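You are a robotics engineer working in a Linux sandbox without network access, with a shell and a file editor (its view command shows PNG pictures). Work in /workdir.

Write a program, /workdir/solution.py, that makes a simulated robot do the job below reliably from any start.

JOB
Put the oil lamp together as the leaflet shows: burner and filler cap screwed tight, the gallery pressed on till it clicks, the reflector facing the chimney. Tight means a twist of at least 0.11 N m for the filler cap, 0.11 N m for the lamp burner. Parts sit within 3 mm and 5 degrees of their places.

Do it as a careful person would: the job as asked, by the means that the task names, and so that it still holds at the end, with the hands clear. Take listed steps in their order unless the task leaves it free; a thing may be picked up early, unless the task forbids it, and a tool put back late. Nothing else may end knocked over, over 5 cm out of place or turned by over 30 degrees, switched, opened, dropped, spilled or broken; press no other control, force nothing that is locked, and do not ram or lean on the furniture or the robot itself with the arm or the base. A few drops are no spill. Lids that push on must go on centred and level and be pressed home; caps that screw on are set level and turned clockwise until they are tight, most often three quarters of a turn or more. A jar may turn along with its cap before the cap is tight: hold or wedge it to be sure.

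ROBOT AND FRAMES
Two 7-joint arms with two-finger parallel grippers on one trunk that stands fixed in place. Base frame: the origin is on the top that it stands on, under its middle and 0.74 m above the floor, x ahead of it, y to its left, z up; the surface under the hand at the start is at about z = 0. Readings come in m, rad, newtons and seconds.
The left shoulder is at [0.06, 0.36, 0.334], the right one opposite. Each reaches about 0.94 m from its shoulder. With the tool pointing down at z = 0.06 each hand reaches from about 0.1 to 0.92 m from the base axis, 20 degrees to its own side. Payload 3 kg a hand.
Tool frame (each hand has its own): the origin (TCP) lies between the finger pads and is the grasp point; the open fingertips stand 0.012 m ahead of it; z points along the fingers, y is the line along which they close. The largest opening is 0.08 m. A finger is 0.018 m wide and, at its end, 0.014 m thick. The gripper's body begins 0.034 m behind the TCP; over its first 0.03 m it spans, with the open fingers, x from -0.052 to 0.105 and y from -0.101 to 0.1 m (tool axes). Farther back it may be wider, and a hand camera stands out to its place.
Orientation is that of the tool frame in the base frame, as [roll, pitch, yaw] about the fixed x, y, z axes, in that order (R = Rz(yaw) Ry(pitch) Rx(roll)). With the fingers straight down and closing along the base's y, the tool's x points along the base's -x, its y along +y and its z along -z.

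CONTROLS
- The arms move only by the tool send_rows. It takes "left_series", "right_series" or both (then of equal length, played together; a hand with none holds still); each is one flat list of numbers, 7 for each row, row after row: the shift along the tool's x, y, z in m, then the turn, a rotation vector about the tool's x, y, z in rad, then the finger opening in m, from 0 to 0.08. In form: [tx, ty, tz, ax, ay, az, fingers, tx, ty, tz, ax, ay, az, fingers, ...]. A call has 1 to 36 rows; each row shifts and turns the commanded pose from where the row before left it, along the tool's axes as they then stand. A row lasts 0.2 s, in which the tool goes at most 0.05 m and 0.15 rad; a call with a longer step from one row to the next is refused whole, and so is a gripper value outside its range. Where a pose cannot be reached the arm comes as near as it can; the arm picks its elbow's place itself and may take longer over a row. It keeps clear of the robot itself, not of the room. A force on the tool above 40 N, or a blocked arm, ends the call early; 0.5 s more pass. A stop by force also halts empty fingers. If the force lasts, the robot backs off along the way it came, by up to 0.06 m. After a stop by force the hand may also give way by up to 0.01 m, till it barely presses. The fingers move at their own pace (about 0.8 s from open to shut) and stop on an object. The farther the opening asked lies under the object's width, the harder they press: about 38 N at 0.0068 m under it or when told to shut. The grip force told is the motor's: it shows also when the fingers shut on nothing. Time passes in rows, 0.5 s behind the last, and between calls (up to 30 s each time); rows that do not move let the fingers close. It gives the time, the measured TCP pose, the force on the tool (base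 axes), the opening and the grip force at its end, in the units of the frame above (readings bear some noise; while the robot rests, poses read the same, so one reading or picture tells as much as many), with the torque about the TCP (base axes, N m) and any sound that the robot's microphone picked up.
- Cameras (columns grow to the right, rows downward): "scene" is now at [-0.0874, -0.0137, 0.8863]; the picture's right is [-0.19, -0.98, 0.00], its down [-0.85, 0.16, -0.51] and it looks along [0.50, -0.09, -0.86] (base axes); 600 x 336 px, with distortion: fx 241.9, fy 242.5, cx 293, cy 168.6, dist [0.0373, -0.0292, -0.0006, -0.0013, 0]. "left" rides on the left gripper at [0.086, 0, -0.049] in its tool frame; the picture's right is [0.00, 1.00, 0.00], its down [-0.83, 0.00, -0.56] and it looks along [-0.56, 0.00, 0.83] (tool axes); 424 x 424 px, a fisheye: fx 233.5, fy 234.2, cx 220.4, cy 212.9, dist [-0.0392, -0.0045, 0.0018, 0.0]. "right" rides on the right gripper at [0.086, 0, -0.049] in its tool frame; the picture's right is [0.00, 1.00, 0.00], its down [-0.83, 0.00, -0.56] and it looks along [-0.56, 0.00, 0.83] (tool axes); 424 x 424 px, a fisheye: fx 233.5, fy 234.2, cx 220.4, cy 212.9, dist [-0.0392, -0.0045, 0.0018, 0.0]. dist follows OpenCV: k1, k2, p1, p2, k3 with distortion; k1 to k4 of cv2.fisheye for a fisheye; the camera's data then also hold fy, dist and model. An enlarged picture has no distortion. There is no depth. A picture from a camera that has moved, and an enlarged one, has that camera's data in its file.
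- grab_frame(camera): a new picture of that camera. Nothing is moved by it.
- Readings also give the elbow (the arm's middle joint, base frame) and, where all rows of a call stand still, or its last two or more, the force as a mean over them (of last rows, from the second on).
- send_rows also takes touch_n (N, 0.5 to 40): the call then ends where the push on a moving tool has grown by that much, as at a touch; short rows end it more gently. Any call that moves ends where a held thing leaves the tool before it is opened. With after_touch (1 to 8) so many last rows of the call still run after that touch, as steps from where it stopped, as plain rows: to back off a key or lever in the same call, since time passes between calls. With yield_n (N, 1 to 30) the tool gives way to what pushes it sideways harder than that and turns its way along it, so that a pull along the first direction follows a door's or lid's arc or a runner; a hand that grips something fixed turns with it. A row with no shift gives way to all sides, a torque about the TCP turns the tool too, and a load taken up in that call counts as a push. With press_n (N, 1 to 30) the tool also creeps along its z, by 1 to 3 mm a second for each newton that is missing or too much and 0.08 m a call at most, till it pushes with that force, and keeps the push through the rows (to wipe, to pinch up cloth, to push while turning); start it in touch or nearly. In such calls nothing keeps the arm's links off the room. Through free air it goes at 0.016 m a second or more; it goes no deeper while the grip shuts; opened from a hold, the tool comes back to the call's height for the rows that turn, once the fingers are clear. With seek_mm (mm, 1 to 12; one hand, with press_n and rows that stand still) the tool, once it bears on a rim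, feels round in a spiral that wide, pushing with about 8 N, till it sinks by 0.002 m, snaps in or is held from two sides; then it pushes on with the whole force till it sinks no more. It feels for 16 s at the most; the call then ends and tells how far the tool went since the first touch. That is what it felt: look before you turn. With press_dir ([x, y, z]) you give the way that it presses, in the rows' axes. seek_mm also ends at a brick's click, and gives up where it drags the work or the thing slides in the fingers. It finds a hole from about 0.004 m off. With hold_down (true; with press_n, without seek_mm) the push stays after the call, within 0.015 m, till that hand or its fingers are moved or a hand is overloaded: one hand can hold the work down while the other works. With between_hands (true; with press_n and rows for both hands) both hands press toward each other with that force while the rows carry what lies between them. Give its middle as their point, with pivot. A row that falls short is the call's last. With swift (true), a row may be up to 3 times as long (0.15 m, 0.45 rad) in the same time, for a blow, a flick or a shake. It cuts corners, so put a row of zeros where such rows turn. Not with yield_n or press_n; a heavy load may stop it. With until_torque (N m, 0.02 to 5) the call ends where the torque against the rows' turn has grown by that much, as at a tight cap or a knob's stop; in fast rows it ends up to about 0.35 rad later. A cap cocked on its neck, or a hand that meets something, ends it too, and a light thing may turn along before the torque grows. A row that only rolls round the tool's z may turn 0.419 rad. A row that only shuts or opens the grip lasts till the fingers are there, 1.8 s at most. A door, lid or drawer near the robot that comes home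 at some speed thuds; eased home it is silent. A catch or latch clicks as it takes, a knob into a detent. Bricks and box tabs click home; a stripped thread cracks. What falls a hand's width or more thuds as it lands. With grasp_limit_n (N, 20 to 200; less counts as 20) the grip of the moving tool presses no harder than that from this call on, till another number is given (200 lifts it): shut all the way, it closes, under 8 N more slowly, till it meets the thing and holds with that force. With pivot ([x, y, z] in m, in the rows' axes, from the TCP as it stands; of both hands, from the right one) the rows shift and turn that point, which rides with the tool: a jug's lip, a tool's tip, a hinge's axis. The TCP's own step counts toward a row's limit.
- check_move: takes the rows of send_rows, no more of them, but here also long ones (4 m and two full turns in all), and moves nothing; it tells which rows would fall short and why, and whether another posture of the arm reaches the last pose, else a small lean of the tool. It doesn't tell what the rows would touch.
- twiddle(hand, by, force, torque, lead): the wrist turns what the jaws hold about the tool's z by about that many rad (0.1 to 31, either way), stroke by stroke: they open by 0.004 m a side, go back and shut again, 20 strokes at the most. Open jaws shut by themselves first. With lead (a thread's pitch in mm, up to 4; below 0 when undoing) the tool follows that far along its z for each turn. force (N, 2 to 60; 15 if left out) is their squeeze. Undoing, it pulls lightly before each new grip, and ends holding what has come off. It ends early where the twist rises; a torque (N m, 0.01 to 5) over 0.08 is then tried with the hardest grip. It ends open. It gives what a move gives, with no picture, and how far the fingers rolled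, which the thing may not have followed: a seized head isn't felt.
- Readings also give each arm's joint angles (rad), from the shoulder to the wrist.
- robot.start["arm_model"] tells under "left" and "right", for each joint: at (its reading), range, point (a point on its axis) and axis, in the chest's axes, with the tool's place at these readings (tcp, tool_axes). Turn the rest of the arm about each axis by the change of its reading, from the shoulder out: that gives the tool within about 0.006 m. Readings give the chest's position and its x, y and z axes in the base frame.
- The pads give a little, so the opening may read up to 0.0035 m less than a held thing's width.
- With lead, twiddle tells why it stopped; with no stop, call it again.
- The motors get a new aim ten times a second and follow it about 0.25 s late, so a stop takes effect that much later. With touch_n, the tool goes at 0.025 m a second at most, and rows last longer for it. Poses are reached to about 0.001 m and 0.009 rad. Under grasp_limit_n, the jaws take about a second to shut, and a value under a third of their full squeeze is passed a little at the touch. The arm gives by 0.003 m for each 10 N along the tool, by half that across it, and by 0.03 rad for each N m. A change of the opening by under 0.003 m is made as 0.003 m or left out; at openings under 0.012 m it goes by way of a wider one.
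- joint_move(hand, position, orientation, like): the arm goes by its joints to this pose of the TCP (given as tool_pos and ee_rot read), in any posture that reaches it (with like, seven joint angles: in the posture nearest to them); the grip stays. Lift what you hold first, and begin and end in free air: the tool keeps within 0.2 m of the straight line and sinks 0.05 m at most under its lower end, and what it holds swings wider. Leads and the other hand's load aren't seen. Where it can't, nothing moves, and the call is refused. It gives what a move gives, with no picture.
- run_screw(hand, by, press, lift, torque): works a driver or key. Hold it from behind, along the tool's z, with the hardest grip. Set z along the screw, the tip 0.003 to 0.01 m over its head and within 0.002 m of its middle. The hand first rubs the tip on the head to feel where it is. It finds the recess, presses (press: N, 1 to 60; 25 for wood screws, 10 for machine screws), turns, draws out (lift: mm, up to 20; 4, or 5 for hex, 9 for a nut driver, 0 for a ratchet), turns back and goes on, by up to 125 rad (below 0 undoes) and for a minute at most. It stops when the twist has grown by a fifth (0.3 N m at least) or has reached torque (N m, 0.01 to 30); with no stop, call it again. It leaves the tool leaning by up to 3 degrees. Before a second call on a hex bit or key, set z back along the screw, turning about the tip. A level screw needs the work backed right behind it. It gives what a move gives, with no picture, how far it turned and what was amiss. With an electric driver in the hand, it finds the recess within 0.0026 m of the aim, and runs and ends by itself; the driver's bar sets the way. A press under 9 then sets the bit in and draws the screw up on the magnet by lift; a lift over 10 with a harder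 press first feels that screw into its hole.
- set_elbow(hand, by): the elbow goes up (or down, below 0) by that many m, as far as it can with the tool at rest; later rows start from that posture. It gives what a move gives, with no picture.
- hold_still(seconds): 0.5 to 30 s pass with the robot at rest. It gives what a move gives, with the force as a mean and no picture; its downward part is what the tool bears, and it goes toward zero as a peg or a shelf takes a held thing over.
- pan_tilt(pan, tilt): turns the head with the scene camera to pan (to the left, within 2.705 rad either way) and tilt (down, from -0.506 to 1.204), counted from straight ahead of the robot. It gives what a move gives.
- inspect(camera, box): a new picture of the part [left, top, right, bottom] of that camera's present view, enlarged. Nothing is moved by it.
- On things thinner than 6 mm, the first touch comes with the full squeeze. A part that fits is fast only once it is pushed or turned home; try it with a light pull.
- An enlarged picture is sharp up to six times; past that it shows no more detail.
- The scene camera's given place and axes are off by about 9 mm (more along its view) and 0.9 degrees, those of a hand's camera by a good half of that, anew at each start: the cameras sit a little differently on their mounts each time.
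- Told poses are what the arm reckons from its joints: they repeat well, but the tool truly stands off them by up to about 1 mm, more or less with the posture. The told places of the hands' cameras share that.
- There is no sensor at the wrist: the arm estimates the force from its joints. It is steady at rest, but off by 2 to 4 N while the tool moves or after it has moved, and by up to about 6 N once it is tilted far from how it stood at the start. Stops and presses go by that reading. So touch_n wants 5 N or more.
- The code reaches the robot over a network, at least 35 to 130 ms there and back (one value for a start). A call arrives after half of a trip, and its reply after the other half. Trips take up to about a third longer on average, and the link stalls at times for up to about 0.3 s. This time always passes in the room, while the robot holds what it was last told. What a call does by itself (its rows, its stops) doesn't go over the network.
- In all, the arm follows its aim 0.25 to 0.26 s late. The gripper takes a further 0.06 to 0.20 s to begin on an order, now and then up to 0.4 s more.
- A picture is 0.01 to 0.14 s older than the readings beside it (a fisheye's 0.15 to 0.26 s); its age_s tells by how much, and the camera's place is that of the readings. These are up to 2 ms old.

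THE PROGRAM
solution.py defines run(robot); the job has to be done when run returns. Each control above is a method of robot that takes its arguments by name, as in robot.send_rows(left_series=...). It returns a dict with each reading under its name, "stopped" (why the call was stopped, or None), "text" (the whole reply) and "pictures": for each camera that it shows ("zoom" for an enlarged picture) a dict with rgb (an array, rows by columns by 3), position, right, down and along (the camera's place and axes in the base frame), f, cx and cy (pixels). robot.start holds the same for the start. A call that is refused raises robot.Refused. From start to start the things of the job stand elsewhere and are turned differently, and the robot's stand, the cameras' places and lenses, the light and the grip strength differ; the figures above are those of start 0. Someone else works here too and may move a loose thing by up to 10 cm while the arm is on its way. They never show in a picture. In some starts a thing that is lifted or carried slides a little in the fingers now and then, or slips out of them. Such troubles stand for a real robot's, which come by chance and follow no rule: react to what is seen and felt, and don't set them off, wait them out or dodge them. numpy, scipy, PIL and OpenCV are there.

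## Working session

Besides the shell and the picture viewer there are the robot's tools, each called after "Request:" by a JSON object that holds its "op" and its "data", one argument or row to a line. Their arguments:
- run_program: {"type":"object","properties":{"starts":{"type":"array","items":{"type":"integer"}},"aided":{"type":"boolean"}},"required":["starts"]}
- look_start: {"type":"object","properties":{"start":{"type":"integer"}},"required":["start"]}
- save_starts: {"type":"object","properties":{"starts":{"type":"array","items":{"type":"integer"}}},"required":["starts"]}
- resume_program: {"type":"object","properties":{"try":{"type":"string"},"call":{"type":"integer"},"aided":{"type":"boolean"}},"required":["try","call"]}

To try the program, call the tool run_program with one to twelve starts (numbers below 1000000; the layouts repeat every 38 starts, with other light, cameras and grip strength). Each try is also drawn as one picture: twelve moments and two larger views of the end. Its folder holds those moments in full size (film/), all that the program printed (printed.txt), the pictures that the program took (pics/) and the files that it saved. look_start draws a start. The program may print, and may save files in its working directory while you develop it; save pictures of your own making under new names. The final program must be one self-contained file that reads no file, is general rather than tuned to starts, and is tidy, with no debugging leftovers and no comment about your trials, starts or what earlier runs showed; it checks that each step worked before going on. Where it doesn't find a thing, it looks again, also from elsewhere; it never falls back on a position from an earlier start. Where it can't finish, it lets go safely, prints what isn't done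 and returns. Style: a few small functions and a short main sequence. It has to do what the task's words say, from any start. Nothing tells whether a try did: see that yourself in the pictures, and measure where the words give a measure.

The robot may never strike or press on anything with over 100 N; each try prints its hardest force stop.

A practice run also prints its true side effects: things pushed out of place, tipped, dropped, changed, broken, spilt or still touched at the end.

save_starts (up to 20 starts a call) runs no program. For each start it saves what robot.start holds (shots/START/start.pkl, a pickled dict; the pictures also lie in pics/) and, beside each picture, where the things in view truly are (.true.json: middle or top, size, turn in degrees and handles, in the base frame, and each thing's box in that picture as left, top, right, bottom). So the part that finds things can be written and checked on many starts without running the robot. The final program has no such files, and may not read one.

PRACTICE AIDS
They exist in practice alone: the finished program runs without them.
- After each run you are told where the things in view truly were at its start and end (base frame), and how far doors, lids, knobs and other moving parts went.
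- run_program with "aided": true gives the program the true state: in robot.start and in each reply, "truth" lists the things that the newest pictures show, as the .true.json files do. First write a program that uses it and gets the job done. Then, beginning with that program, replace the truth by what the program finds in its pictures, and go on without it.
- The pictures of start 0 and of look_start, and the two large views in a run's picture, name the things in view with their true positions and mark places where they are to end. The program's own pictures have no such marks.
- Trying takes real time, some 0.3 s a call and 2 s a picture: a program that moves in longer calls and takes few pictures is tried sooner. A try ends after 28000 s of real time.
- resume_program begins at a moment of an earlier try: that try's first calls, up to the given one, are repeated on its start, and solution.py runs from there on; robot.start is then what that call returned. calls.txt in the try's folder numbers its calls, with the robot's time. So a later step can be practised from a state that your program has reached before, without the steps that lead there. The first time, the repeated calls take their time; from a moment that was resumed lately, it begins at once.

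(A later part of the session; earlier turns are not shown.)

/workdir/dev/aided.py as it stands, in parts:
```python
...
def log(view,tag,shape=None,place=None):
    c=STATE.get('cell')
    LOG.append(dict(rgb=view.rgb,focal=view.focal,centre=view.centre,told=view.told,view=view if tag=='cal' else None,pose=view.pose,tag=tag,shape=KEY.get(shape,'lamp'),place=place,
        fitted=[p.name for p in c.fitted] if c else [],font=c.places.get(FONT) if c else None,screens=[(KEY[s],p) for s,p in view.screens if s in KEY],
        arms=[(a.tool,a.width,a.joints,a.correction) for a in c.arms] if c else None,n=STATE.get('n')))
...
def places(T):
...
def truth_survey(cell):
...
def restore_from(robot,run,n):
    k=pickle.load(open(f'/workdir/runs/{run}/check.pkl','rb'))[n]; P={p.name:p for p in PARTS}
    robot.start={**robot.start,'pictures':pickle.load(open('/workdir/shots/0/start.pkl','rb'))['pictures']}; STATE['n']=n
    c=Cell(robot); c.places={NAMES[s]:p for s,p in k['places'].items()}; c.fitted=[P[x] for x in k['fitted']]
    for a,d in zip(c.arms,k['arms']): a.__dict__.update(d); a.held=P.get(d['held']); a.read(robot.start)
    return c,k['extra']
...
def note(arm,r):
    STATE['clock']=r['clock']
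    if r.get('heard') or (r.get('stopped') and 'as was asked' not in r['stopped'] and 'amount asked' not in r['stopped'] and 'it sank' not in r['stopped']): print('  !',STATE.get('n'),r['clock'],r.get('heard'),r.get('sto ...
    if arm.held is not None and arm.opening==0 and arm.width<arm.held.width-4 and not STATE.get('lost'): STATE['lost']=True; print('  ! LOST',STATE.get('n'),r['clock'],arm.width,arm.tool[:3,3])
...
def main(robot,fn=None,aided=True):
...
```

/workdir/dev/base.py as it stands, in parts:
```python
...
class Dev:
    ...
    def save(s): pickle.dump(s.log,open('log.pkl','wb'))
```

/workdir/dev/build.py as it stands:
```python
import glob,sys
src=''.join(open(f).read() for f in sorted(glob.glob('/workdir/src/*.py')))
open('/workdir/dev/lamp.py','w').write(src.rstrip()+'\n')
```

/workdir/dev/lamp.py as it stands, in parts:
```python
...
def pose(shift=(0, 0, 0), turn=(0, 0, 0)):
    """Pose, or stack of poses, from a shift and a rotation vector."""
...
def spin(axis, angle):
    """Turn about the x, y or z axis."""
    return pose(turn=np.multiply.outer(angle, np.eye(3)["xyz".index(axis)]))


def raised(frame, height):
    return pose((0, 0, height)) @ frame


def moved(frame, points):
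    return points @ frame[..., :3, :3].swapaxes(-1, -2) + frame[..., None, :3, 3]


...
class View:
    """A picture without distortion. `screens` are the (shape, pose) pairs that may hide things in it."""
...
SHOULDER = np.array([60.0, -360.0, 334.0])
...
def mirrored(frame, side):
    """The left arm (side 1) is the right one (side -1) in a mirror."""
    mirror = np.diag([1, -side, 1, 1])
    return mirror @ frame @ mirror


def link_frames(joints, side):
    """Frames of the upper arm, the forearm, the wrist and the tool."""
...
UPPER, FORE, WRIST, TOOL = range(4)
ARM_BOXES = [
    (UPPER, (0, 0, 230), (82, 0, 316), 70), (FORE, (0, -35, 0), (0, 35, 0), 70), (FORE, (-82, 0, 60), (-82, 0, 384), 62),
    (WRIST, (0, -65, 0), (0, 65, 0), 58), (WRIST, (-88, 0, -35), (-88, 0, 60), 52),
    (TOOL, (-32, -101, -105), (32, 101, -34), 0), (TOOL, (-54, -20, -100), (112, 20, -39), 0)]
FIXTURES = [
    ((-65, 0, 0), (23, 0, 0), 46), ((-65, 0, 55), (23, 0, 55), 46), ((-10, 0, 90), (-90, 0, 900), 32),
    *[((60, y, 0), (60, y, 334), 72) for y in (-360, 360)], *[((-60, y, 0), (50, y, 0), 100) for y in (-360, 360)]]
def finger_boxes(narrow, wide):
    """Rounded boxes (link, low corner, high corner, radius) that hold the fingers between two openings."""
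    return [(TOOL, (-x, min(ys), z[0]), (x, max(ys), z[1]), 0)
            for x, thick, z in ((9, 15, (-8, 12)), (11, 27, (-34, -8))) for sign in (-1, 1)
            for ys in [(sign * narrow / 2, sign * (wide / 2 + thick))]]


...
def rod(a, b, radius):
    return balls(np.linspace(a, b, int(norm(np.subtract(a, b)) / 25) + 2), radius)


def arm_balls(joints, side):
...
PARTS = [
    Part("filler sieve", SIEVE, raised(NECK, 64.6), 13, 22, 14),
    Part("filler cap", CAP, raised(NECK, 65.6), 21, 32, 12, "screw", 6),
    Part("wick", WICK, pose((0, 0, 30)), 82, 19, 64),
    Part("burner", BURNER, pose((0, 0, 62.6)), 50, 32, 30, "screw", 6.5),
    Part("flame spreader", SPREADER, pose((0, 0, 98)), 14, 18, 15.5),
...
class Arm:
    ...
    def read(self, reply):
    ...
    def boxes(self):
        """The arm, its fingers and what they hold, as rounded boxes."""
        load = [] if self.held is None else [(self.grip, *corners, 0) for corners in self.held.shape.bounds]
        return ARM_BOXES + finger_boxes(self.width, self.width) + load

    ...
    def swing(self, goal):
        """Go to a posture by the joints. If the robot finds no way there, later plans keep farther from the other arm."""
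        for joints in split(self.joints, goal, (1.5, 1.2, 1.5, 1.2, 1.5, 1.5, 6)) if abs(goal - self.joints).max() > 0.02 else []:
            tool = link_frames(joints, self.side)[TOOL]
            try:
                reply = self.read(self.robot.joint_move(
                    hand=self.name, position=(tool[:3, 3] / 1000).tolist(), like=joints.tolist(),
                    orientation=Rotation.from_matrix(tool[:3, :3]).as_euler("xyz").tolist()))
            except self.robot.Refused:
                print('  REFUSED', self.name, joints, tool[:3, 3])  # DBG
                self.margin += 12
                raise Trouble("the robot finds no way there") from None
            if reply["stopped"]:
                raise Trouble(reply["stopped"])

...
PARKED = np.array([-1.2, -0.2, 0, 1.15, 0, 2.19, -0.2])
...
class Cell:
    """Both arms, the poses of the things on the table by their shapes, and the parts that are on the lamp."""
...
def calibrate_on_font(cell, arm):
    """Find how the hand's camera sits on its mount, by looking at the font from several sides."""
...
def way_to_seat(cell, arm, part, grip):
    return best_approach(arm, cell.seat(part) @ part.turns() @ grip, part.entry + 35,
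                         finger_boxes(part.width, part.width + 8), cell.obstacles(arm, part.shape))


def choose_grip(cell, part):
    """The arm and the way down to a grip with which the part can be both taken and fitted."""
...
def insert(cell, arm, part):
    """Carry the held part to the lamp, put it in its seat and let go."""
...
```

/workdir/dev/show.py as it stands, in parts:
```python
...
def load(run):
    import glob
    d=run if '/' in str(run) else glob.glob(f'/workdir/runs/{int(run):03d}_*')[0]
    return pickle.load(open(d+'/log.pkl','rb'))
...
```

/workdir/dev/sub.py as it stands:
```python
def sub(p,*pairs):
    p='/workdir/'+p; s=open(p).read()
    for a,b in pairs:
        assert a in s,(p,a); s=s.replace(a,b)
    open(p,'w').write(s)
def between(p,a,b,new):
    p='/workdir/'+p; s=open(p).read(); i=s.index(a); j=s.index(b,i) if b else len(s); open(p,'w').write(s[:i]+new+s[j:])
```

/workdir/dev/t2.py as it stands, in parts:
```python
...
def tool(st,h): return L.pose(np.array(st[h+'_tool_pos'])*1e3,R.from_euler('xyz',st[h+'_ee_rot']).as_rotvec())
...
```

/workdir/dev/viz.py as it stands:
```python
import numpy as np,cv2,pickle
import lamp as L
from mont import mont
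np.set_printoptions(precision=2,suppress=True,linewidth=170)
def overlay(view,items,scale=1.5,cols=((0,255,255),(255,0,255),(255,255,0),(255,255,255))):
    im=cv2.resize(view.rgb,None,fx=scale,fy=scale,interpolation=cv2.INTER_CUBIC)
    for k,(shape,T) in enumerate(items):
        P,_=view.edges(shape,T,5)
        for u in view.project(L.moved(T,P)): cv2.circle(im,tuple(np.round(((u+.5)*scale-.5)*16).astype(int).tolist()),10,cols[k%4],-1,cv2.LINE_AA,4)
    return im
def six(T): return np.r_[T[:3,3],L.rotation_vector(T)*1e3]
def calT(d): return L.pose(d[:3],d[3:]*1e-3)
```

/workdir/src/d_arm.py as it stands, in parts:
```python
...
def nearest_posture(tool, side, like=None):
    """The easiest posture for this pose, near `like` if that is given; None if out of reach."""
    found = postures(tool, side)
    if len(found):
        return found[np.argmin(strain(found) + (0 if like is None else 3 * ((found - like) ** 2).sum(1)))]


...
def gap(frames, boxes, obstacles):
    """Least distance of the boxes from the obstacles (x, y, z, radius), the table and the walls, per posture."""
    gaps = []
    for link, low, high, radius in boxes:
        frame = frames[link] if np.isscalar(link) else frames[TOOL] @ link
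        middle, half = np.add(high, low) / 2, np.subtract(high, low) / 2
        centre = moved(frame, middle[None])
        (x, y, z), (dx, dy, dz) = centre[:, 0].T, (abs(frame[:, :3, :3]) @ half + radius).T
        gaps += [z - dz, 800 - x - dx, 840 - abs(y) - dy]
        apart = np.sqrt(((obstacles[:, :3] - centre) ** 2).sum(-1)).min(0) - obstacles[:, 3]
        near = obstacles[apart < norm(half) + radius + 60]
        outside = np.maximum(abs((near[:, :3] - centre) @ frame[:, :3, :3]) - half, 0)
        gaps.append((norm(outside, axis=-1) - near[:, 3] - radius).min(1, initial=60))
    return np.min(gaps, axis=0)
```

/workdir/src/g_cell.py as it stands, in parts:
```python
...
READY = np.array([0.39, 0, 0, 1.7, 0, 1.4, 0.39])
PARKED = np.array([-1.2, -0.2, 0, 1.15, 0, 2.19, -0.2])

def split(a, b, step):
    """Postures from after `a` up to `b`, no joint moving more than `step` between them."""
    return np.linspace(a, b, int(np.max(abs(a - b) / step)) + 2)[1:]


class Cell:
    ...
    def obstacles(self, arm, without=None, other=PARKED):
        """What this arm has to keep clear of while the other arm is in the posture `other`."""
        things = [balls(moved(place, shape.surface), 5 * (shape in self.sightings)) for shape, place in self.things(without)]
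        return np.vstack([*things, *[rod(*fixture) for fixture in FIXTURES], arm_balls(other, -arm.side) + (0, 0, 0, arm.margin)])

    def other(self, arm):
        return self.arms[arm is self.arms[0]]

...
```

```bash
cd /workdir; f(){ grep -v "mouth\|@\|Traceback\|File\|~~\|  turn\|^  fitted" runs/017_start$1/out.txt | cut -c1-190; }; echo 64; f 64 | head -12; echo 55; f 55 | tail -22; echo 62; f 62 | sed -n '3,8p;22,60p'
```

```text
64
cal [ 0.47  1.85  2.49  5.68 -1.16 -9.3 ] [ 200.6   166.87    0.      0.      0.   2725.99] [0.86, 0.85, 0.86, 0.81]
  ! 35 46.2 None stopped (right hand): the force on the tool passed its limit at 40 N (the readings are from after the stop); the commanded pose is now the measured one
stopped (right hand): the force on the tool passed its limit at 40 N (the readings are from after the stop); the commanded pose is now the measured one
  ! 36 47.9 None stopped (right hand): the force on the tool passed its limit at 40 N (the readings are from after the stop); the commanded pose is now the measured one
stopped (right hand): the force on the tool passed its limit at 40 N (the readings are from after the stop); the commanded pose is now the measured one
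cal [ -2.02   1.82 -11.72  -0.78  -7.02  -3.49] [ 200.82  166.37   -0.02    0.      0.   2727.96] [0.86, 0.84, 0.86, 0.82]
filler sieve right cost 1.66 tilt 0.8 [1.11 1.23 0.21 0.78 0.38 1.7  0.79] 83.3
  loose [ 197.59  315.34   -0.06    0.      0.   1431.17] [-0.71  0.31] 0.9 T[198.0, 316.0, 11.0, 0.0]
  grip 20.6
filler sieve: there is no clear route
filler sieve: there is no clear route
filler sieve: there is no clear route
55
burner left cost 0.25 tilt 0.0 [-0.29  0.05 -0.    2.76  0.    0.33 -0.64] 294.5
  ! 177 301.4 None stopped (right hand): the force on the tool passed its limit at 40 N (the readings are from after the stop); the commanded pose is now the measured one
burner: stopped (right hand): the force on the tool passed its limit at 40 N (the readings are from after the stop); the commanded pose is now the measured one
burner left cost 0.25 tilt 0.0 [-0.29  0.05 -0.    2.76  0.    0.33 -0.64] 301.4
  ! 178 303.2 None stopped (right hand): the force on the tool passed its limit at 40 N (the readings are from after the stop); the commanded pose is now the measured one
burner: stopped (right hand): the force on the tool passed its limit at 40 N (the readings are from after the stop); the commanded pose is now the measured one
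burner left cost 0.25 tilt 0.0 [-0.29  0.05 -0.    2.76  0.    0.33 -0.64] 303.2
  ! 179 305.2 None stopped (right hand): the force on the tool passed its limit at 40 N (the readings are from after the stop); the commanded pose is now the measured one
burner: stopped (right hand): the force on the tool passed its limit at 40 N (the readings are from after the stop); the commanded pose is now the measured one
burner left cost 0.25 tilt 0.0 [-0.29  0.05 -0.    2.76  0.    0.33 -0.64] 305.2
  loose [430.57 472.1   -0.25   0.     0.   174.53] [-1.22  1.33] 0.81 T[432.0, 471.0, 22.0, 0.0]
  grip 31.7
  held 0 ([-1.3, 0.5, 0.8, 3.4], 0.84) ([-1.4, 0.5, 0.9, 3.7], 0.84) ([-1.4, 0.5, 1.0, 6.7], 0.84)
  over [ 0.13 -0.18 53.76]
  in 198 [ 0.85 -0.09  5.89] [-3.   1.7 -0.5] True
  arc right 4.2 [ 1.07  0.1   0.24  2.5  -0.04  0.55 -2.8 ] 336.7
  ! 204 347.7 None stopped (right hand): the force on the tool passed its limit at 40 N (the readings are from after the stop); the commanded pose is now the measured one
burner: stopped (right hand): the force on the tool passed its limit at 40 N (the readings are from after the stop); the commanded pose is now the measured one
    try: (fn or L.run)(Counter(robot))
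    assemble(cell, part)
    raise Trouble(f"the {part.name} is not fitted")
lamp.Trouble: the burner is not fitted
62
filler sieve right cost 0.76 tilt 0.8 [0.76 0.25 0.43 2.57 0.67 0.97 0.42] 68.7
  loose [   89.71   -11.48    -0.04    -0.      -0.   -1605.7 ] [-1.47 -1.34] 0.41 T[91.0, -13.0, 11.0, 0.0]
filler sieve: it is not where it was seen
  refind {'name': 'filler sieve', 'centre': [0.091, -0.013, 0.011], 'size': [0.022, 0.022, 0.022], 'yaw': -92.0, 'tilt': 0, 'foot_top_z': [0.0, 0.022]}
filler sieve right cost 0.76 tilt 0.8 [0.76 0.25 0.43 2.57 0.67 0.97 0.42] 87.8
  loose [   89.92   -11.42    -0.03    -0.      -0.   -1605.7 ] [-1.54 -1.13] 0.46 T[91.0, -13.0, 11.0, 0.0]
  twiddle 143 0.367 240.2
wick right cost 0.77 tilt 0.0 [ 0.88  0.97  0.47  1.16 -0.44  1.11 -3.33] 242.2
  loose [  355.1    344.96     4.04     2.2      0.7  -1850.05] [-0.95 -0.16] 0.78 T[355.0, 344.0, 45.0, 4.0]
  grip 18.6
  held 0 ([-0.5, 0.2, 0.6, -3.3], 0.85) ([-0.8, 0.2, 0.8, -1.5], 0.85) ([-0.7, 0.2, 0.7, -3.8], 0.85)
  over [-0.05  0.53 86.67]
  in 164 [-0.05  0.53 -1.  ] [ 0.7  1.  -0.1] False
burner right cost 0.75 tilt 0.3 [ 1.04  0.63  0.29  1.91  0.05  0.39 -0.73] 276.0
  loose [ 213.32  299.33   -0.29    0.      0.   -139.63] [-0.85  1.22] 0.84 T[214.0, 298.0, 22.0, 0.0]
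  grip 31.6
  held 0 ([-0.9, 0.2, 0.3, 1.5], 0.82) ([-0.9, 0.2, 0.3, 1.6], 0.82) ([-0.9, 0.2, 0.3, 2.2], 0.82)
  over [ 0.13  0.3  53.47]
  in 185 [ 0.18  0.59 31.73] [-0.1 -0.7  0.5] True
  seek 186 [ 1.62  0.36 20.91] [0.1 0.8 0.1]  it sank and bears a
  in 187 [ 2.33  0.76 19.71] [-0.1  0.8  0.7] True
  seek 188 [ 1.74  0.52 19.81] [1.2 0.6 1.5]  it sank and bears a
  in 189 [ 1.89  0.32 19.91] [1.3 1.1 1.5] True
  seek 190 [ 0.91  0.15 14.2 ] [1.5 0.8 0.5]  it sank and bears a
burner: it does not go in
  held 2 ([-1.1, -0.0, -0.4, -1.0], 0.47) ([-3.3, -0.1, 1.7, -0.9], 0.56) ([-0.3, 0.0, -1.4, -78.9], 0.85)
  over [-0.39  0.57 54.39]
  in 200 [-0.29  0.7  32.14] [1.  0.7 0.3] True
  seek 201 [-2.49  0.62 19.33] [ 1.5  1.1 -1.1]  it sank and bears a
  in 202 [-2.49  0.62 16.73] [ 1.6  1.3 -1.1] True
  seek 203 [-1.78  0.02  5.04] [1.2 0.8 1.2]  it sank and bears a
  arc right 4.2 [ 0.97  0.07 -0.    2.54  0.    0.54 -2.77] 350.1
  twiddle 232 1.204 405.0
  twiddle 244 1.204 431.3
  twiddle 249 1.204 443.9
  ! 254 461.1 None the twist at the wrist rose to the torque asked for
  twiddle 254 0.192 461.1
flame spreader right cost 0.1 tilt 0.0 [ 0.97  0.68 -0.    1.74  0.    0.72  0.79] 463.3
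  loose [ 438.6   188.95   -0.13    0.      0.   2268.93] [ 0.99 -0.3 ] 0.86 T[439.0, 188.0, 14.0, 0.0]
  grip 17.0
  held 0 ([0.0, 0.3, -0.3, -1.5], 0.82) ([0.2, 0.2, -0.4, -1.8], 0.81) ([0.3, 0.2, -0.5, -7.1], 0.82)
  over [-0.23 -0.23 18.27]
  in 274 [-0.23 -0.23 -1.  ] [-0.1  0.1  3.7] False
gallery left cost 1.71 tilt 0.3 [1.21 0.42 0.32 2.27 0.27 0.6  0.96] 494.6
  ! 283 514.4 None stopped (left hand): the force on the tool passed its limit at 40 N (the readings are from after the stop); the commanded pose is now the measured one
```

```bash
cd /workdir/dev; python3 - <<'E'
from sub import *
sub('src/f_robot.py',('''            tool = link_frames(joints, self.side)[TOOL]
            try:''','''            tool = link_frames(joints, self.side)[TOOL]
            print('    swing', STATE['n'] + 1, self.name, self.joints, '->', joints, tool[:3, 3].round(), STATE.get('clock'))  # DBG
            try:'''))
sub('dev/aided.py',("r.get('heard'),r.get('stopped'))","r.get('heard'),str(r.get('stopped'))[:70],arm.joints,arm.told,arm.force)"))
E
python3 build.py; cat > ../solution.py <<'E'
import sys; sys.path.insert(0,'/workdir/dev')
import aided
from aided import *
def exp(robot):
    cell=Cell(robot); STATE['tiles']=False; truth_survey(cell)
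    calibrate_on_font(cell,cell.arms[0])
    try: calibrate_on_font(cell,cell.arms[1])
    except Trouble as t:
        print(t); r=robot.grab_frame(camera='scene'); log(View(r['pictures']['scene']),'scene')
        r=robot.pan_tilt(pan=0,tilt=0.5);  r=robot.grab_frame(camera='scene'); log(View(r['pictures']['scene']),'scene')
def run(robot): aided.main(robot,exp)
E
cat > s3.py <<'E'
import aided,pickle
from aided import *
import lamp
def state(run,n=None):
    K=pickle.load(open(f'/workdir/runs/{run}/check.pkl','rb')); LOG,T=pickle.load(open(f'/workdir/runs/{run}/log.pkl','rb')); return K,LOG,T
if __name__=='__main__':
  for run in ('017_start48','017_start60','017_start74','017_start64'):
    K,LOG,T=state(run); e=LOG[-1]; n=max(K); print(run,n,e['tag'],e['shape'],e['n'],[(a[2]) for a in e['arms']])
E
python3 s3.py; grep -h "^reflector\|^chimney" ../runs/017_start{48,60,74}/out.txt | grep cost
```

```text
017_start48 384 loose lamp reflector 391 [array([-1.15, -0.21, -0.04,  1.16, -0.01,  2.18, -0.19]), array([ 0.01, -0.41, -0.09,  2.84,  0.85,  1.04, -2.29])]
017_start60 318 loose lamp reflector 331 [array([-1.12, -0.2 , -0.06,  1.16, -0.01,  2.19, -0.19]), array([-1.64,  0.48,  1.37,  2.78, -2.03, -0.48,  0.55])]
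017_start74 300 loose glass chimney 309 [array([ 0.94,  0.87,  0.38,  1.2 ,  0.33,  1.19, -1.8 ]), array([-1.13, -0.2 , -0.05,  1.16, -0.01,  2.19, -0.19])]
017_start64 56 loose filler sieve 61 [array([-1.13, -0.2 , -0.05,  1.15, -0.01,  2.19, -0.19]), array([1.1 , 1.22, 0.21, 0.81, 0.38, 1.69, 0.79])]
chimney left cost 0.05 tilt 0.0 [ 1.27  0.    0.    2.45  0.    0.69 -0.55] 614.9
reflector right cost 0.88 tilt 0.75 [-0.   -0.41 -0.07  2.84  0.85  1.05 -2.3 ] 653.4
chimney left cost 0.22 tilt 0.6 [ 0.84  0.79  0.44  1.36  0.31  1.17 -1.88] 490.0
reflector right cost 3.5 tilt 0.9 [-1.79  0.54  1.43  2.8  -2.16 -0.44  0.64] 528.2
reflector right cost 3.34 tilt 0.9 [-1.64  0.52  1.38  2.77 -2.08 -0.46  0.61] 552.2
chimney left cost 1.12 tilt 0.6 [ 0.95  0.87  0.36  1.19  0.35  1.19 -1.81] 544.8
```

Request:
{"op": "run_program", "data": {
  "starts": [64],
  "aided": true
}}

```text
start 64: the program ran to its end; ended at 49 s after 30 calls; force stops 1, the hardest at 40 N; side effects: none; picture: runs/018_start64/film.png
truly, at the start (base frame, m): oil lamp font middle [0.207, 0.157, 0.056], turned 156.0 degrees; filler sieve middle [0.198, 0.316, 0.011], turned 82.0 degrees; round wick middle [0.388, 0.413, 0.045], turned -68.0 degrees; flame spreader middle [0.305, 0.362, 0.014], turned 45.0 degrees; glass chimney middle [0.155, -0.186, 0.075], turned 38.0 degrees; lamp reflector middle [0.442, -0.123, 0.097], turned -73.0 degrees; filler cap middle [0.426, 0.084, 0.013], turned 148.0 degrees; lamp burner middle [0.255, 0.442, 0.022], turned 33.0 degrees; chimney gallery middle [0.175, -0.01, 0.013], turned -105.0 degrees; lamp leaflet middle [0.611, 0.166, 0.133], turned -89.0 degrees; lamp parts rack middle [0.414, 0.348, 0.008], turned -68.0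 degrees; slotted block middle [0.445, -0.122, 0.018], turned -73.0 degrees
truly, at the end (base frame, m): oil lamp font middle [0.207, 0.157, 0.056], turned 156.0 degrees; filler sieve middle [0.198, 0.316, 0.011], turned 82.0 degrees; round wick middle [0.388, 0.413, 0.045], turned -68.0 degrees; flame spreader middle [0.305, 0.362, 0.014], turned 45.0 degrees; glass chimney middle [0.155, -0.186, 0.075], turned 38.0 degrees; lamp reflector middle [0.442, -0.123, 0.097], turned -73.0 degrees; filler cap middle [0.426, 0.084, 0.013], turned 148.0 degrees; lamp burner middle [0.255, 0.442, 0.022], turned 33.0 degrees; chimney gallery middle [0.175, -0.01, 0.013], turned -105.0 degrees
real 275 cpu 8 calls 30
```

```bash
cd /workdir; cut -c1-230 runs/018_start64/out.txt | tail -12
```

```text
    swing 13 left [ 1.6  -1.26 -0.86  2.91 -0.82  1.41 -2.77] -> [ 0.85 -1.09 -0.01  2.9  -0.04  1.26 -2.1 ] [233. 175. 343.] 19.6
    swing 14 left [ 0.86 -1.09 -0.02  2.9  -0.05  1.26 -2.09] -> [ 0.1  -0.93  0.85  2.89  0.74  1.1  -1.44] [254. 128. 240.] 23.5
    swing 15 left [ 0.14 -0.89  0.81  2.9   0.7   1.07 -1.4 ] -> [ 0.1  -0.93  0.85  2.89  0.74  1.1  -1.44] [254. 128. 240.] 25.6
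    swing 18 left [ 0.15 -0.89  0.81  2.9   0.7   1.07 -1.4 ] -> [ 0.6  -0.76  0.29  2.89  0.24  1.   -1.06] [254. 128. 270.] 27.4
    swing 21 left [ 0.62 -0.75  0.28  2.89  0.23  0.99 -1.05] -> [ 0.03 -1.05  0.96  2.88  0.86  1.21  1.31] [242. 121. 240.] 31.4
cal [ 0.74  2.1   2.62  6.77 -2.53 -7.65] [ 200.76  166.87    0.      0.      0.   2723.61] [0.85, 0.86, 0.86, 0.8]
    swing 24 left [ 0.04 -1.03  0.95  2.88  0.85  1.2   1.32] -> [-0.58 -0.62  0.47  2.02  0.42  1.69  0.56] [439. 275. 552.] 37.9
    swing 25 left [-0.61 -0.62  0.49  2.01  0.44  1.7   0.55] -> [-1.2  -0.2   0.    1.15  0.    2.19 -0.2 ] [194. 706. 744.] 43.1
    swing 26 left [-1.14 -0.2  -0.04  1.15 -0.01  2.19 -0.19] -> [-1.2  -0.2   0.    1.15  0.    2.19 -0.2 ] [194. 706. 744.] 45.5
    swing 27 right [-1.13 -0.2  -0.05  1.16 -0.01  2.19 -0.19] -> [-0.01  0.01  0.06  1.55 -0.03  1.58 -0.84] [ 617. -340.  529.] 46.2
  ! 27 47.7 None stopped (right hand): the force on the tool passed its limit at 40 N ( [-1.05 -0.19  0.01  1.21 -0.01  2.1  -0.26] [ 257.8 -703.5  725.3] [1.8 0.1 0.2]
stopped (right hand): the force on the tool passed its limit at 40 N (the readings are from after the stop); the commanded pose is now the measured one
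```

```bash
cd /workdir; cat > solution.py <<'E'
import sys; sys.path.insert(0,'/workdir/dev')
import aided
from aided import *
def exp(robot):
    cell=Cell(robot)
    for a in cell.arms: a.swing(PARKED)
    for pan,tilt in ((-1.3,.3),(1.3,.3),(0,.2)):
        robot.pan_tilt(pan=pan,tilt=tilt); robot.hold_still(seconds=.5); r=robot.grab_frame(camera='scene'); log(View(r['pictures']['scene']),'scene')
    for a in cell.arms:
        try: a.swing(np.array([-0.01,0.01,0.06,1.55,-0.03,1.58,-0.84]))
        except Trouble as t: print(t)
def run(robot): aided.main(robot,exp)
E
```

```text
(no output)
```

Request:
{"op": "run_program", "data": {
  "starts": [64],
  "aided": true
}}

```text
start 64: the program ran to its end; ended at 8 s after 4 calls; force stops 1, the hardest at 40 N; side effects: none; picture: runs/019_start64/film.png
truly, at the start (base frame, m): oil lamp font middle [0.207, 0.157, 0.056], turned 156.0 degrees; filler sieve middle [0.198, 0.316, 0.011], turned 82.0 degrees; round wick middle [0.388, 0.413, 0.045], turned -68.0 degrees; flame spreader middle [0.305, 0.362, 0.014], turned 45.0 degrees; glass chimney middle [0.155, -0.186, 0.075], turned 38.0 degrees; lamp reflector middle [0.442, -0.123, 0.097], turned -73.0 degrees; filler cap middle [0.426, 0.084, 0.013], turned 148.0 degrees; lamp burner middle [0.255, 0.442, 0.022], turned 33.0 degrees; chimney gallery middle [0.175, -0.01, 0.013], turned -105.0 degrees; lamp leaflet middle [0.611, 0.166, 0.133], turned -89.0 degrees; lamp parts rack middle [0.414, 0.348, 0.008], turned -68.0 degrees; slotted block middle [0.445, -0.122, 0.018], turned -73.0 degrees
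truly, at the end (base frame, m): oil lamp font middle [0.207, 0.157, 0.056], turned 156.0 degrees; filler sieve middle [0.198, 0.316, 0.011], turned 82.0 degrees; round wick middle [0.388, 0.413, 0.045], turned -68.0 degrees; flame spreader middle [0.305, 0.362, 0.014], turned 45.0 degrees; glass chimney middle [0.155, -0.186, 0.075], turned 38.0 degrees; lamp reflector middle [0.442, -0.123, 0.097], turned -73.0 degrees; filler cap middle [0.426, 0.084, 0.013], turned 148.0 degrees; lamp burner middle [0.255, 0.442, 0.022], turned 33.0 degrees; chimney gallery middle [0.175, -0.01, 0.013], turned -105.0 degrees
    try: (fn or L.run)(Counter(robot))
    for a in cell.arms: a.swing(PARKED)
lamp.Trouble: stopped (right hand): the force on the tool passed its limit at 40 N (the readings are from afte
real 40 cpu 0 calls 4
```

```bash
cd /workdir; cut -c1-230 runs/019_start64/out.txt | tail -12; cd dev; python3 show.py 19 "[0,1,2]" 2 1
```

```text
    swing 4 right [ 0.02 -0.03 -0.33  1.55 -0.01  1.62  0.19] -> [-1.2  -0.2   0.    1.15  0.    2.19 -0.2 ] [ 194. -706.  744.] 6.0
  ! 4 8.2 None stopped (right hand): the force on the tool passed its limit at 40 N ( [-0.79 -0.17 -0.12  1.29 -0.02  2.   -0.07] [ 315.1 -706.2  694.1] [0.9 1.3 0.4]
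Traceback (most recent call last):
  File "/workdir/dev/aided.py", line 88, in main
    try: (fn or L.run)(Counter(robot))
         ~~~~~~~~~~~~~^^^^^^^^^^^^^^^^
  File "solution.py", line 6, in exp
    for a in cell.arms: a.swing(PARKED)
                        ~~~~~~~^^^^^^^^
  File "/workdir/dev/lamp.py", line 648, in swing
    raise Trouble(reply["stopped"])
lamp.Trouble: stopped (right hand): the force on the tool passed its limit at 40 N (the readings are from after the stop); the commanded pose is now the measured oneTraceback (most recent call last):
  File "/workdir/dev/show.py", line 24, in <module>
    mont([overlay(view_of(LOG[i]),[(shape_of(LOG[i]),LOG[i]['place'])] if LOG[i]['place'] is not None and len(sys.argv)<6 else [],sc) for i in idx],cols=int(sys.argv[3]) if len(sys.argv)>3 else 4,labels=[f"{i} {LOG[i]['tag']}" for i in idx])
                          ~~~^^^
IndexError: list index out of range
```

View /workdir/pics/a.png

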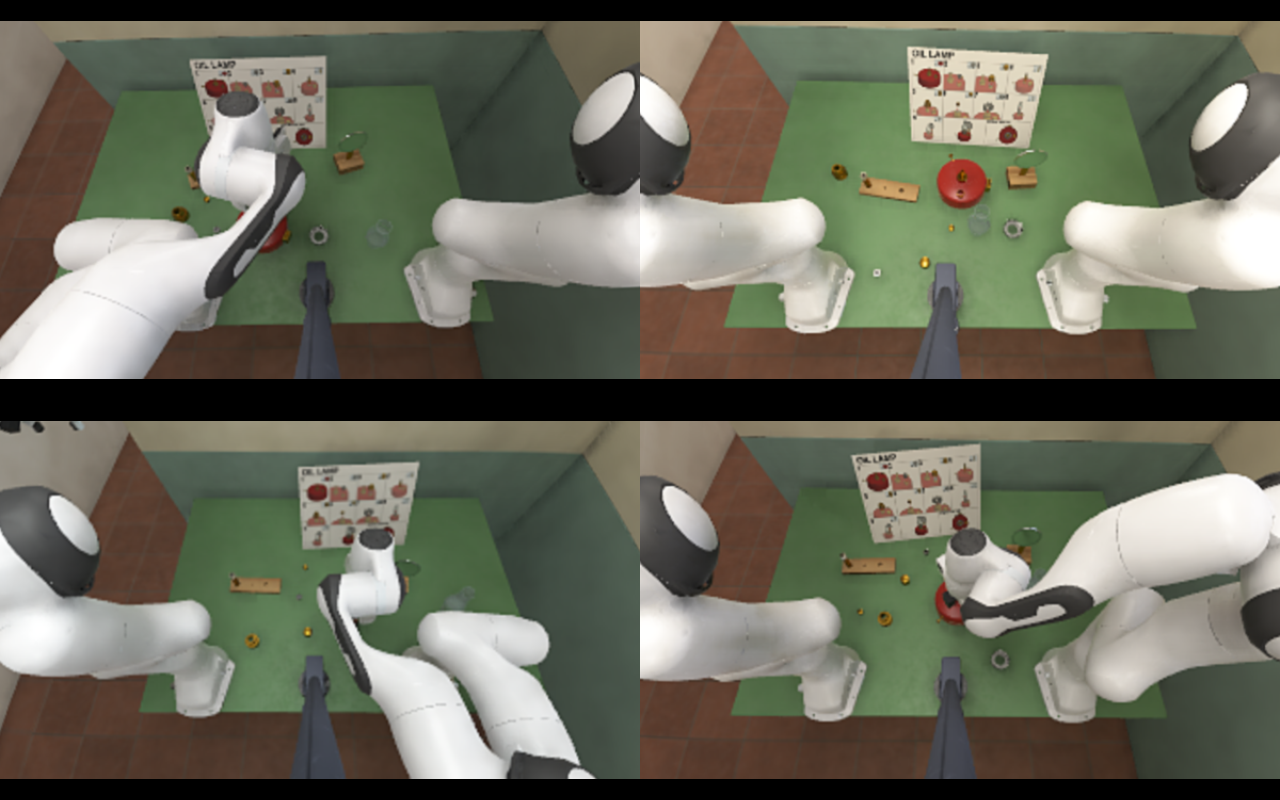

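```bash
cd /workdir/dev; cat > s4.py <<'E'
import pickle,cv2,numpy as np
from PIL import Image
out=[]
for s in range(38):
    P=pickle.load(open(f'/workdir/shots/{s}/start.pkl','rb'))['pictures']['scene']
    K=np.array([[P['f'],0,P['cx']],[0,P.get('fy',P['f']),P['cy']],[0,0,1]]); R=np.c_[P['right'],P['down'],P['along']]; o=np.array(P['position'])
    X,Y=np.meshgrid(np.linspace(1.0,-.25,250),np.linspace(1.0,-1.0,400),indexing='ij'); pts=(np.c_[X.ravel(),Y.ravel(),0*X.ravel()]-o)@R
    uv=cv2.projectPoints(pts,np.zeros(3),np.zeros(3),K,np.array(P['dist']))[0].reshape(250,400,2).astype(np.float32)
    im=cv2.remap(P['rgb'],uv[...,0],uv[...,1],cv2.INTER_LINEAR)
    f=im.astype(float); g=((f[...,1]>1.22*f[...,0])&(f[...,1]>1.35*f[...,2])&(f[...,1]>40)).astype(np.uint8); g=cv2.morphologyEx(g,cv2.MORPH_OPEN,np.ones((3,3)))
    r=np.where(g.sum(1)>25)[0]; c=np.where(g.sum(0)>12)[0]
    print(s,'x',round(X[r[-1],0]*1e3),round(X[r[0],0]*1e3),'y',round(Y[0,c[-1]]*1e3),round(Y[0,c[0]]*1e3),end=' | ')
    if s in (26,17,24,0,7,28): out.append(im)
Image.fromarray(np.vstack([np.hstack(out[:3]),np.hstack(out[3:])])).save('/workdir/pics/a.png')
E
python3 s4.py
```

```text
0 x -89 819 y -729 569 | 1 x -94 779 y -634 639 | 2 x -69 829 y -699 589 | 3 x -135 754 y -654 619 | 4 x -99 789 y -689 594 | 5 x -74 824 y -639 649 | 6 x -145 744 y -684 594 | 7 x -79 819 y -759 544 | 8 x -79 804 y -599 674 | 9 x -94 799 y -754 534 | 10 x -74 824 y -664 614 | 11 x -94 789 y -614 664 | 12 x -74 839 y -694 614 | 13 x -135 784 y -674 624 | 14 x -79 829 y -724 579 | 15 x -104 804 y -549 754 | 16 x -84 819 y -614 689 | 17 x -79 799 y -489 784 | 18 x -84 814 y -629 669 | 19 x -130 764 y -534 764 | 20 x -69 834 y -810 494 | 21 x -69 839 y -704 599 | 22 x -79 829 y -634 674 | 23 x -64 844 y -799 504 | 24 x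 -145 744 y -664 644 | 25 x -89 809 y -784 499 | 26 x -94 834 y -524 789 | 27 x -74 819 y -729 549 | 28 x -64 834 y -489 805 | 29 x -79 824 y -805 494 | 30 x -79 814 y -699 589 | 31 x -79 829 y -744 554 | 32 x -84 794 y -689 584 | 33 x -79 804 y -744 534 | 34 x -69 839 y -694 609 | 35 x -89 804 y -579 709 | 36 x -74 829 y -679 614 | 37 x -79 814 y -664 619 | 
```

View /workdir/pics/a.png

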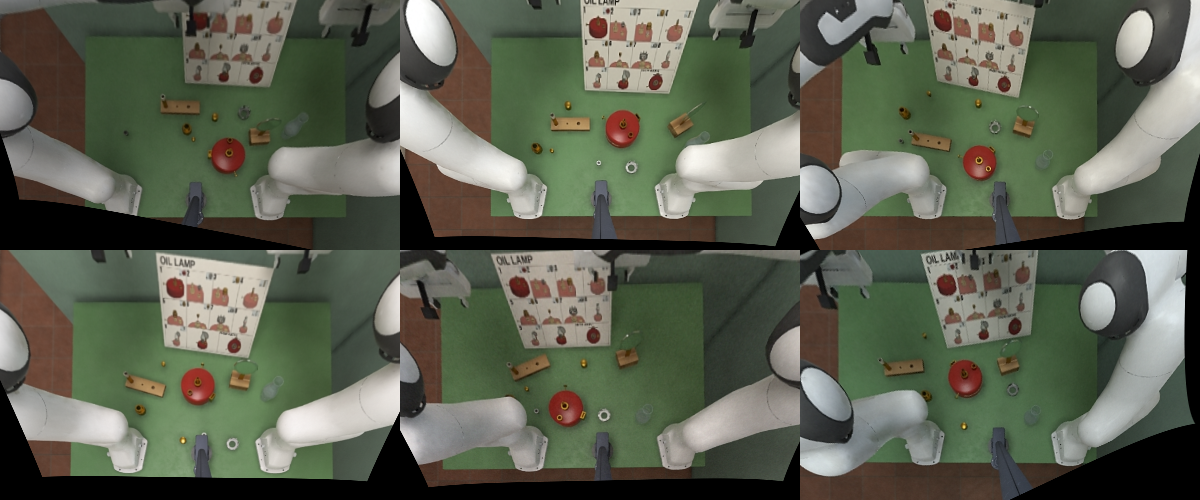

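```bash
cd /workdir/dev; python3 - <<'E'
from sub import *
sub('src/g_cell.py',('[-1.2, -0.2, 0, 1.15, 0, 2.19, -0.2]','[-1.2, -0.25, 0, 0.95, 0, 2.6, -0.2]'))
sub('src/d_arm.py',('800 - x - dx, 840 - abs(y) - dy','745 - x - dx, 775 - abs(y) - dy'))
E
python3 build.py; cat > s5.py <<'E'
from s3 import *
class R:
    class Refused(Exception): pass
def cell_at(run):
    K,LOG,T=state(run); e=LOG[-1]; r=R(); r.start=pickle.load(open('/workdir/shots/0/start.pkl','rb')); c,_=restore_from(r,run,max(K))
    sh=NAMES[e['shape']]; part=[p for p in PARTS if p.shape is sh][0]; c.places[sh]=e['place']
    arm,way=choose_grip(c,part); arm.joints=way.hover; c.other(arm).joints=PARKED; arm.held=part; arm.grip=inv(way.tool)@c.places.pop(sh); arm.width=part.width
    return c,arm,part,way_to_seat(c,arm,part,inv(arm.grip))
if __name__=='__main__':
  for run in ('017_start48','017_start60','017_start74','017_start64'):
    c,arm,part,put=cell_at(run); obs=c.obstacles(arm); bx=arm.boxes(); print(run,arm.name,arm.joints,put.hover)
    print(' ends',[gap(link_frames(np.array([arm.joints,put.hover]),arm.side),[b],obs).round().tolist() for b in bx])
    for level in (0,250,320,390,460):
        def above(j):
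            t=link_frames(j,arm.side)[TOOL]; return nearest_posture(raised(t,level-t[2,3]),arm.side,j) if level>t[2,3] else j
        r=[arm.joints,above(arm.joints),above(put.hover),put.hover]
        if any(x is None for x in r): print(' ',level,[x is None for x in r]); continue
        print(' ',level,[(g.min().round().item(),int(g.min(1).argmin())) for a,b in zip(r[:-1],r[1:]) for g in [np.array([gap(link_frames(split(a,b,.05),arm.side),[x],obs) for x in bx])]])
E
python3 s5.py
```

```text
017_start48 right [ 0.   -0.42 -0.07  2.85  0.85  1.05 -2.31] [-0.41 -0.98  1.17  2.62 -2.46 -0.52 -2.78]
 ends [[60.0, 60.0], [60.0, 60.0], [60.0, 24.0], [60.0, 60.0], [60.0, 60.0], [60.0, 45.0], [60.0, 60.0], [60.0, 60.0], [60.0, 46.0], [60.0, 60.0], [60.0, 43.0], [28.0, 32.0], [60.0, 47.0]]
  0 [(28.0, 11), (0.0, 11), (24.0, 2)]
  250 [(39.0, 11), (0.0, 11), (24.0, 2)]
  320 [(47.0, 11), (50.0, 11), (0.0, 11)]
  390 [(48.0, 11), (60.0, 0), (0.0, 11)]
  460 [(49.0, 11), (60.0, 0), (0.0, 11)]
017_start60 right [-1.75  0.55  1.42  2.8  -2.11 -0.42  0.6 ] [ 0.44  0.61  0.29  1.48  0.31  1.83 -2.58]
 ends [[60.0, 60.0], [60.0, 60.0], [60.0, 60.0], [60.0, 60.0], [60.0, 60.0], [60.0, 45.0], [60.0, 56.0], [60.0, 60.0], [60.0, 46.0], [60.0, 60.0], [60.0, 44.0], [28.0, 32.0], [60.0, 47.0]]
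  0 [(28.0, 11), (-10.0, 11), (32.0, 11)]
  250 [(34.0, 11), (0.0, 5), (32.0, 11)]
  320 [(35.0, 11), (-33.0, 5), (32.0, 11)]
  390 [(23.0, 1), (-33.0, 4), (32.0, 11)]
  460 [(18.0, 1), (-16.0, 4), (32.0, 11)]
017_start74 left [ 0.9   0.89  0.44  1.19  0.28  1.18 -1.78] [ 0.98 -0.38 -0.    2.51  0.12  1.6  -2.96]
 ends [[60.0, 60.0], [60.0, 60.0], [60.0, 60.0], [44.0, 60.0], [60.0, 60.0], [52.0, 60.0], [42.0, 60.0], [60.0, 60.0], [60.0, 60.0], [60.0, 60.0], [60.0, 60.0], [52.0, 36.0]]
  0 [(42.0, 6), (0.0, 11), (36.0, 11)]
  250 [(23.0, 6), (0.0, 11), (36.0, 11)]
  320 [(3.0, 11), (-3.0, 11), (36.0, 11)]
  390 [(3.0, 11), (1.0, 11), (36.0, 11)]
  460 [False, True, False, False]
017_start64 right [1.1  1.22 0.22 0.8  0.37 1.69 0.79] [ 1.4   0.28  0.08  2.32 -1.66  0.59 -0.81]
 ends [[60.0, 60.0], [60.0, 60.0], [57.0, 45.0], [10.0, 40.0], [60.0, 10.0], [30.0, 10.0], [9.0, 51.0], [50.0, 49.0], [34.0, 35.0], [54.0, 60.0], [39.0, 48.0], [48.0, 35.0]]
  0 [(9.0, 6), (-105.0, 4), (10.0, 4)]
  250 [(-55.0, 6), (-75.0, 5), (-2.0, 5)]
  320 [False, True, False, False]
  390 [False, True, False, False]
  460 [False, True, False, False]
```

```bash
cd /workdir/dev; cat > s2.py <<'E'
import aided,truth
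from aided import *
import lamp
P0=np.array([-0.45,-0.3,0,1.85,0,1.59,-0.45]); P1=np.array([-1.13,-.2,-.05,1.15,0,2.19,-.2])
def g(j,side,P):
    fr=link_frames(np.array([j]),side); res=[]
    own=arm_balls(j,side); n=len(own)
    sh=mirrored(pose(SHOULDER)@spin('z',j[0]),side)
    own=np.vstack([rod(*moved(sh,np.array([(0,0,z),(0,y,0)])),58) for y in(-75,75) for z in(-130,130)]+[rod(sh[:3,3]*(1,1,0),sh[:3,3],65)])
    groups=[arm_balls(P,-side),np.vstack([rod(*f) for f in FIXTURES[:3]]),own,rod((-60,360*side,0),(50,360*side,0),100),rod((-60,-360*side,0),(50,-360*side,0),100)]
    for k,obs in enumerate(groups):
        out=[]
        for i,(link,low,high,radius) in enumerate(ARM_BOXES+finger_boxes(80,80)):
            f=fr[link][0]; mid,half=np.add(high,low)/2,np.subtract(high,low)/2
            o=np.maximum(abs((obs[:,:3]-moved(f,mid[None]))@f[:3,:3])-half,0); out.append(round((norm(o,axis=1)-obs[:,3]-radius).min()) if k!=2 or i>1 else 999)
        res.append((min(out),int(np.argmin(out))))
    return side,fr[TOOL,0,:3,3].round(),res
import re,glob
for f in sorted(glob.glob('/workdir/runs/017*/out.txt')+glob.glob('/workdir/runs/016*/printed.txt')):
    txt=open(f).read(); ref=set(); P=P1 if '017' in f else P0
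    for m in re.finditer(r'REFUSED (left|right) \[(.*?)\]',txt):
        j=tuple(np.array(m[2].split(),float))
        if j not in ref: ref.add(j); '017' in f and print('REF',f[14:25],*g(np.array(j),1 if m[1]=='left' else -1,P))
    for m in re.finditer(r'(left|right) (?:cost.*|[\d.]+ )\[(.*)\]',txt):
        j=tuple(np.array(m[2].split(),float)); r=g(np.array(j),1 if m[1]=='left' else -1,P)
        if j not in ref and min(r[2])[0]<35: ref.add(j); print('   ',f[14:25],*r)
E
python3 s2.py; grep -B3 -A2 REFUSED ../runs/017_start74/out.txt | cut -c1-150
```

```text
    017_start48 -1 [ 62. 196.  84.] [(36, 4), (20, 3), (208, 2), (360, 6), (65, 6)]
    017_start48 -1 [95. 63. 86.] [(48, 4), (32, 6), (200, 2), (297, 6), (128, 5)]
    017_start48 -1 [94. 63. 87.] [(48, 4), (31, 6), (200, 2), (298, 6), (127, 5)]
    017_start48 -1 [141. 127.  81.] [(68, 6), (29, 3), (185, 2), (332, 3), (82, 6)]
    017_start48 -1 [201. -17.  90.] [(157, 4), (28, 3), (148, 2), (207, 5), (225, 5)]
    017_start48 1 [ 203. -207.   74.] [(34, 4), (102, 1), (223, 2), (358, 0), (98, 6)]
REF 017_start49 1 [ 78. 218.  86.] [(326, 3), (78, 3), (-34, 4), (54, 6), (383, 6)]
REF 017_start49 -1 [ 72. 218.  86.] [(33, 6), (13, 3), (207, 2), (352, 2), (46, 7)]
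    017_start55 -1 [139.  51. 135.] [(142, 6), (6, 3), (121, 2), (303, 6), (188, 5)]
    017_start60 -1 [92. 37. 86.] [(81, 4), (16, 8), (187, 2), (271, 7), (146, 5)]
    017_start60 -1 [155. 129. 102.] [(88, 5), (32, 3), (178, 2), (318, 5), (119, 5)]
    017_start60 1 [ 129. -110.   73.] [(81, 6), (6, 3), (178, 2), (315, 3), (87, 6)]
    017_start62 -1 [ 94. -13.  88.] [(188, 3), (15, 8), (159, 2), (191, 5), (187, 5)]
    017_start62 -1 [65. 92. 86.] [(49, 4), (22, 6), (203, 2), (301, 5), (89, 5)]
    017_start62 1 [  49. -151.   76.] [(30, 5), (30, 3), (201, 2), (325, 5), (41, 5)]
    017_start62 1 [ 50. -81.  78.] [(26, 4), (17, 2), (213, 2), (309, 6), (120, 6)]
    017_start64 -1 [197. 318.  91.] [(26, 6), (98, 1), (294, 2), (247, 0), (44, 8)]
REF 017_start74 1 [651. 386. 466.] [(522, 1), (276, 0), (180, 2), (394, 0), (745, 0)]
    017_start74 1 [184. 352. 105.] [(508, 3), (265, 5), (26, 6), (61, 7), (536, 5)]
  fitted [-0.16  0.24 -0.89  7.82 -1.    0.  ] 0.82 T[200.0, 111.0, 85.0, 63.0]
  @ 248
flame spreader left cost 0.76 tilt 0.3 [ 0.94  0.42  0.14  2.35  0.    0.08 -0.19] 453.5
  REFUSED left [-0.13  0.    0.08  1.76  0.02  1.24 -0.2 ] [651.71 385.44 467.41]
flame spreader: the robot finds no way there
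flame spreader left cost 0.76 tilt 0.3 [ 0.94  0.42  0.14  2.35  0.    0.08 -0.19] 466.0
```

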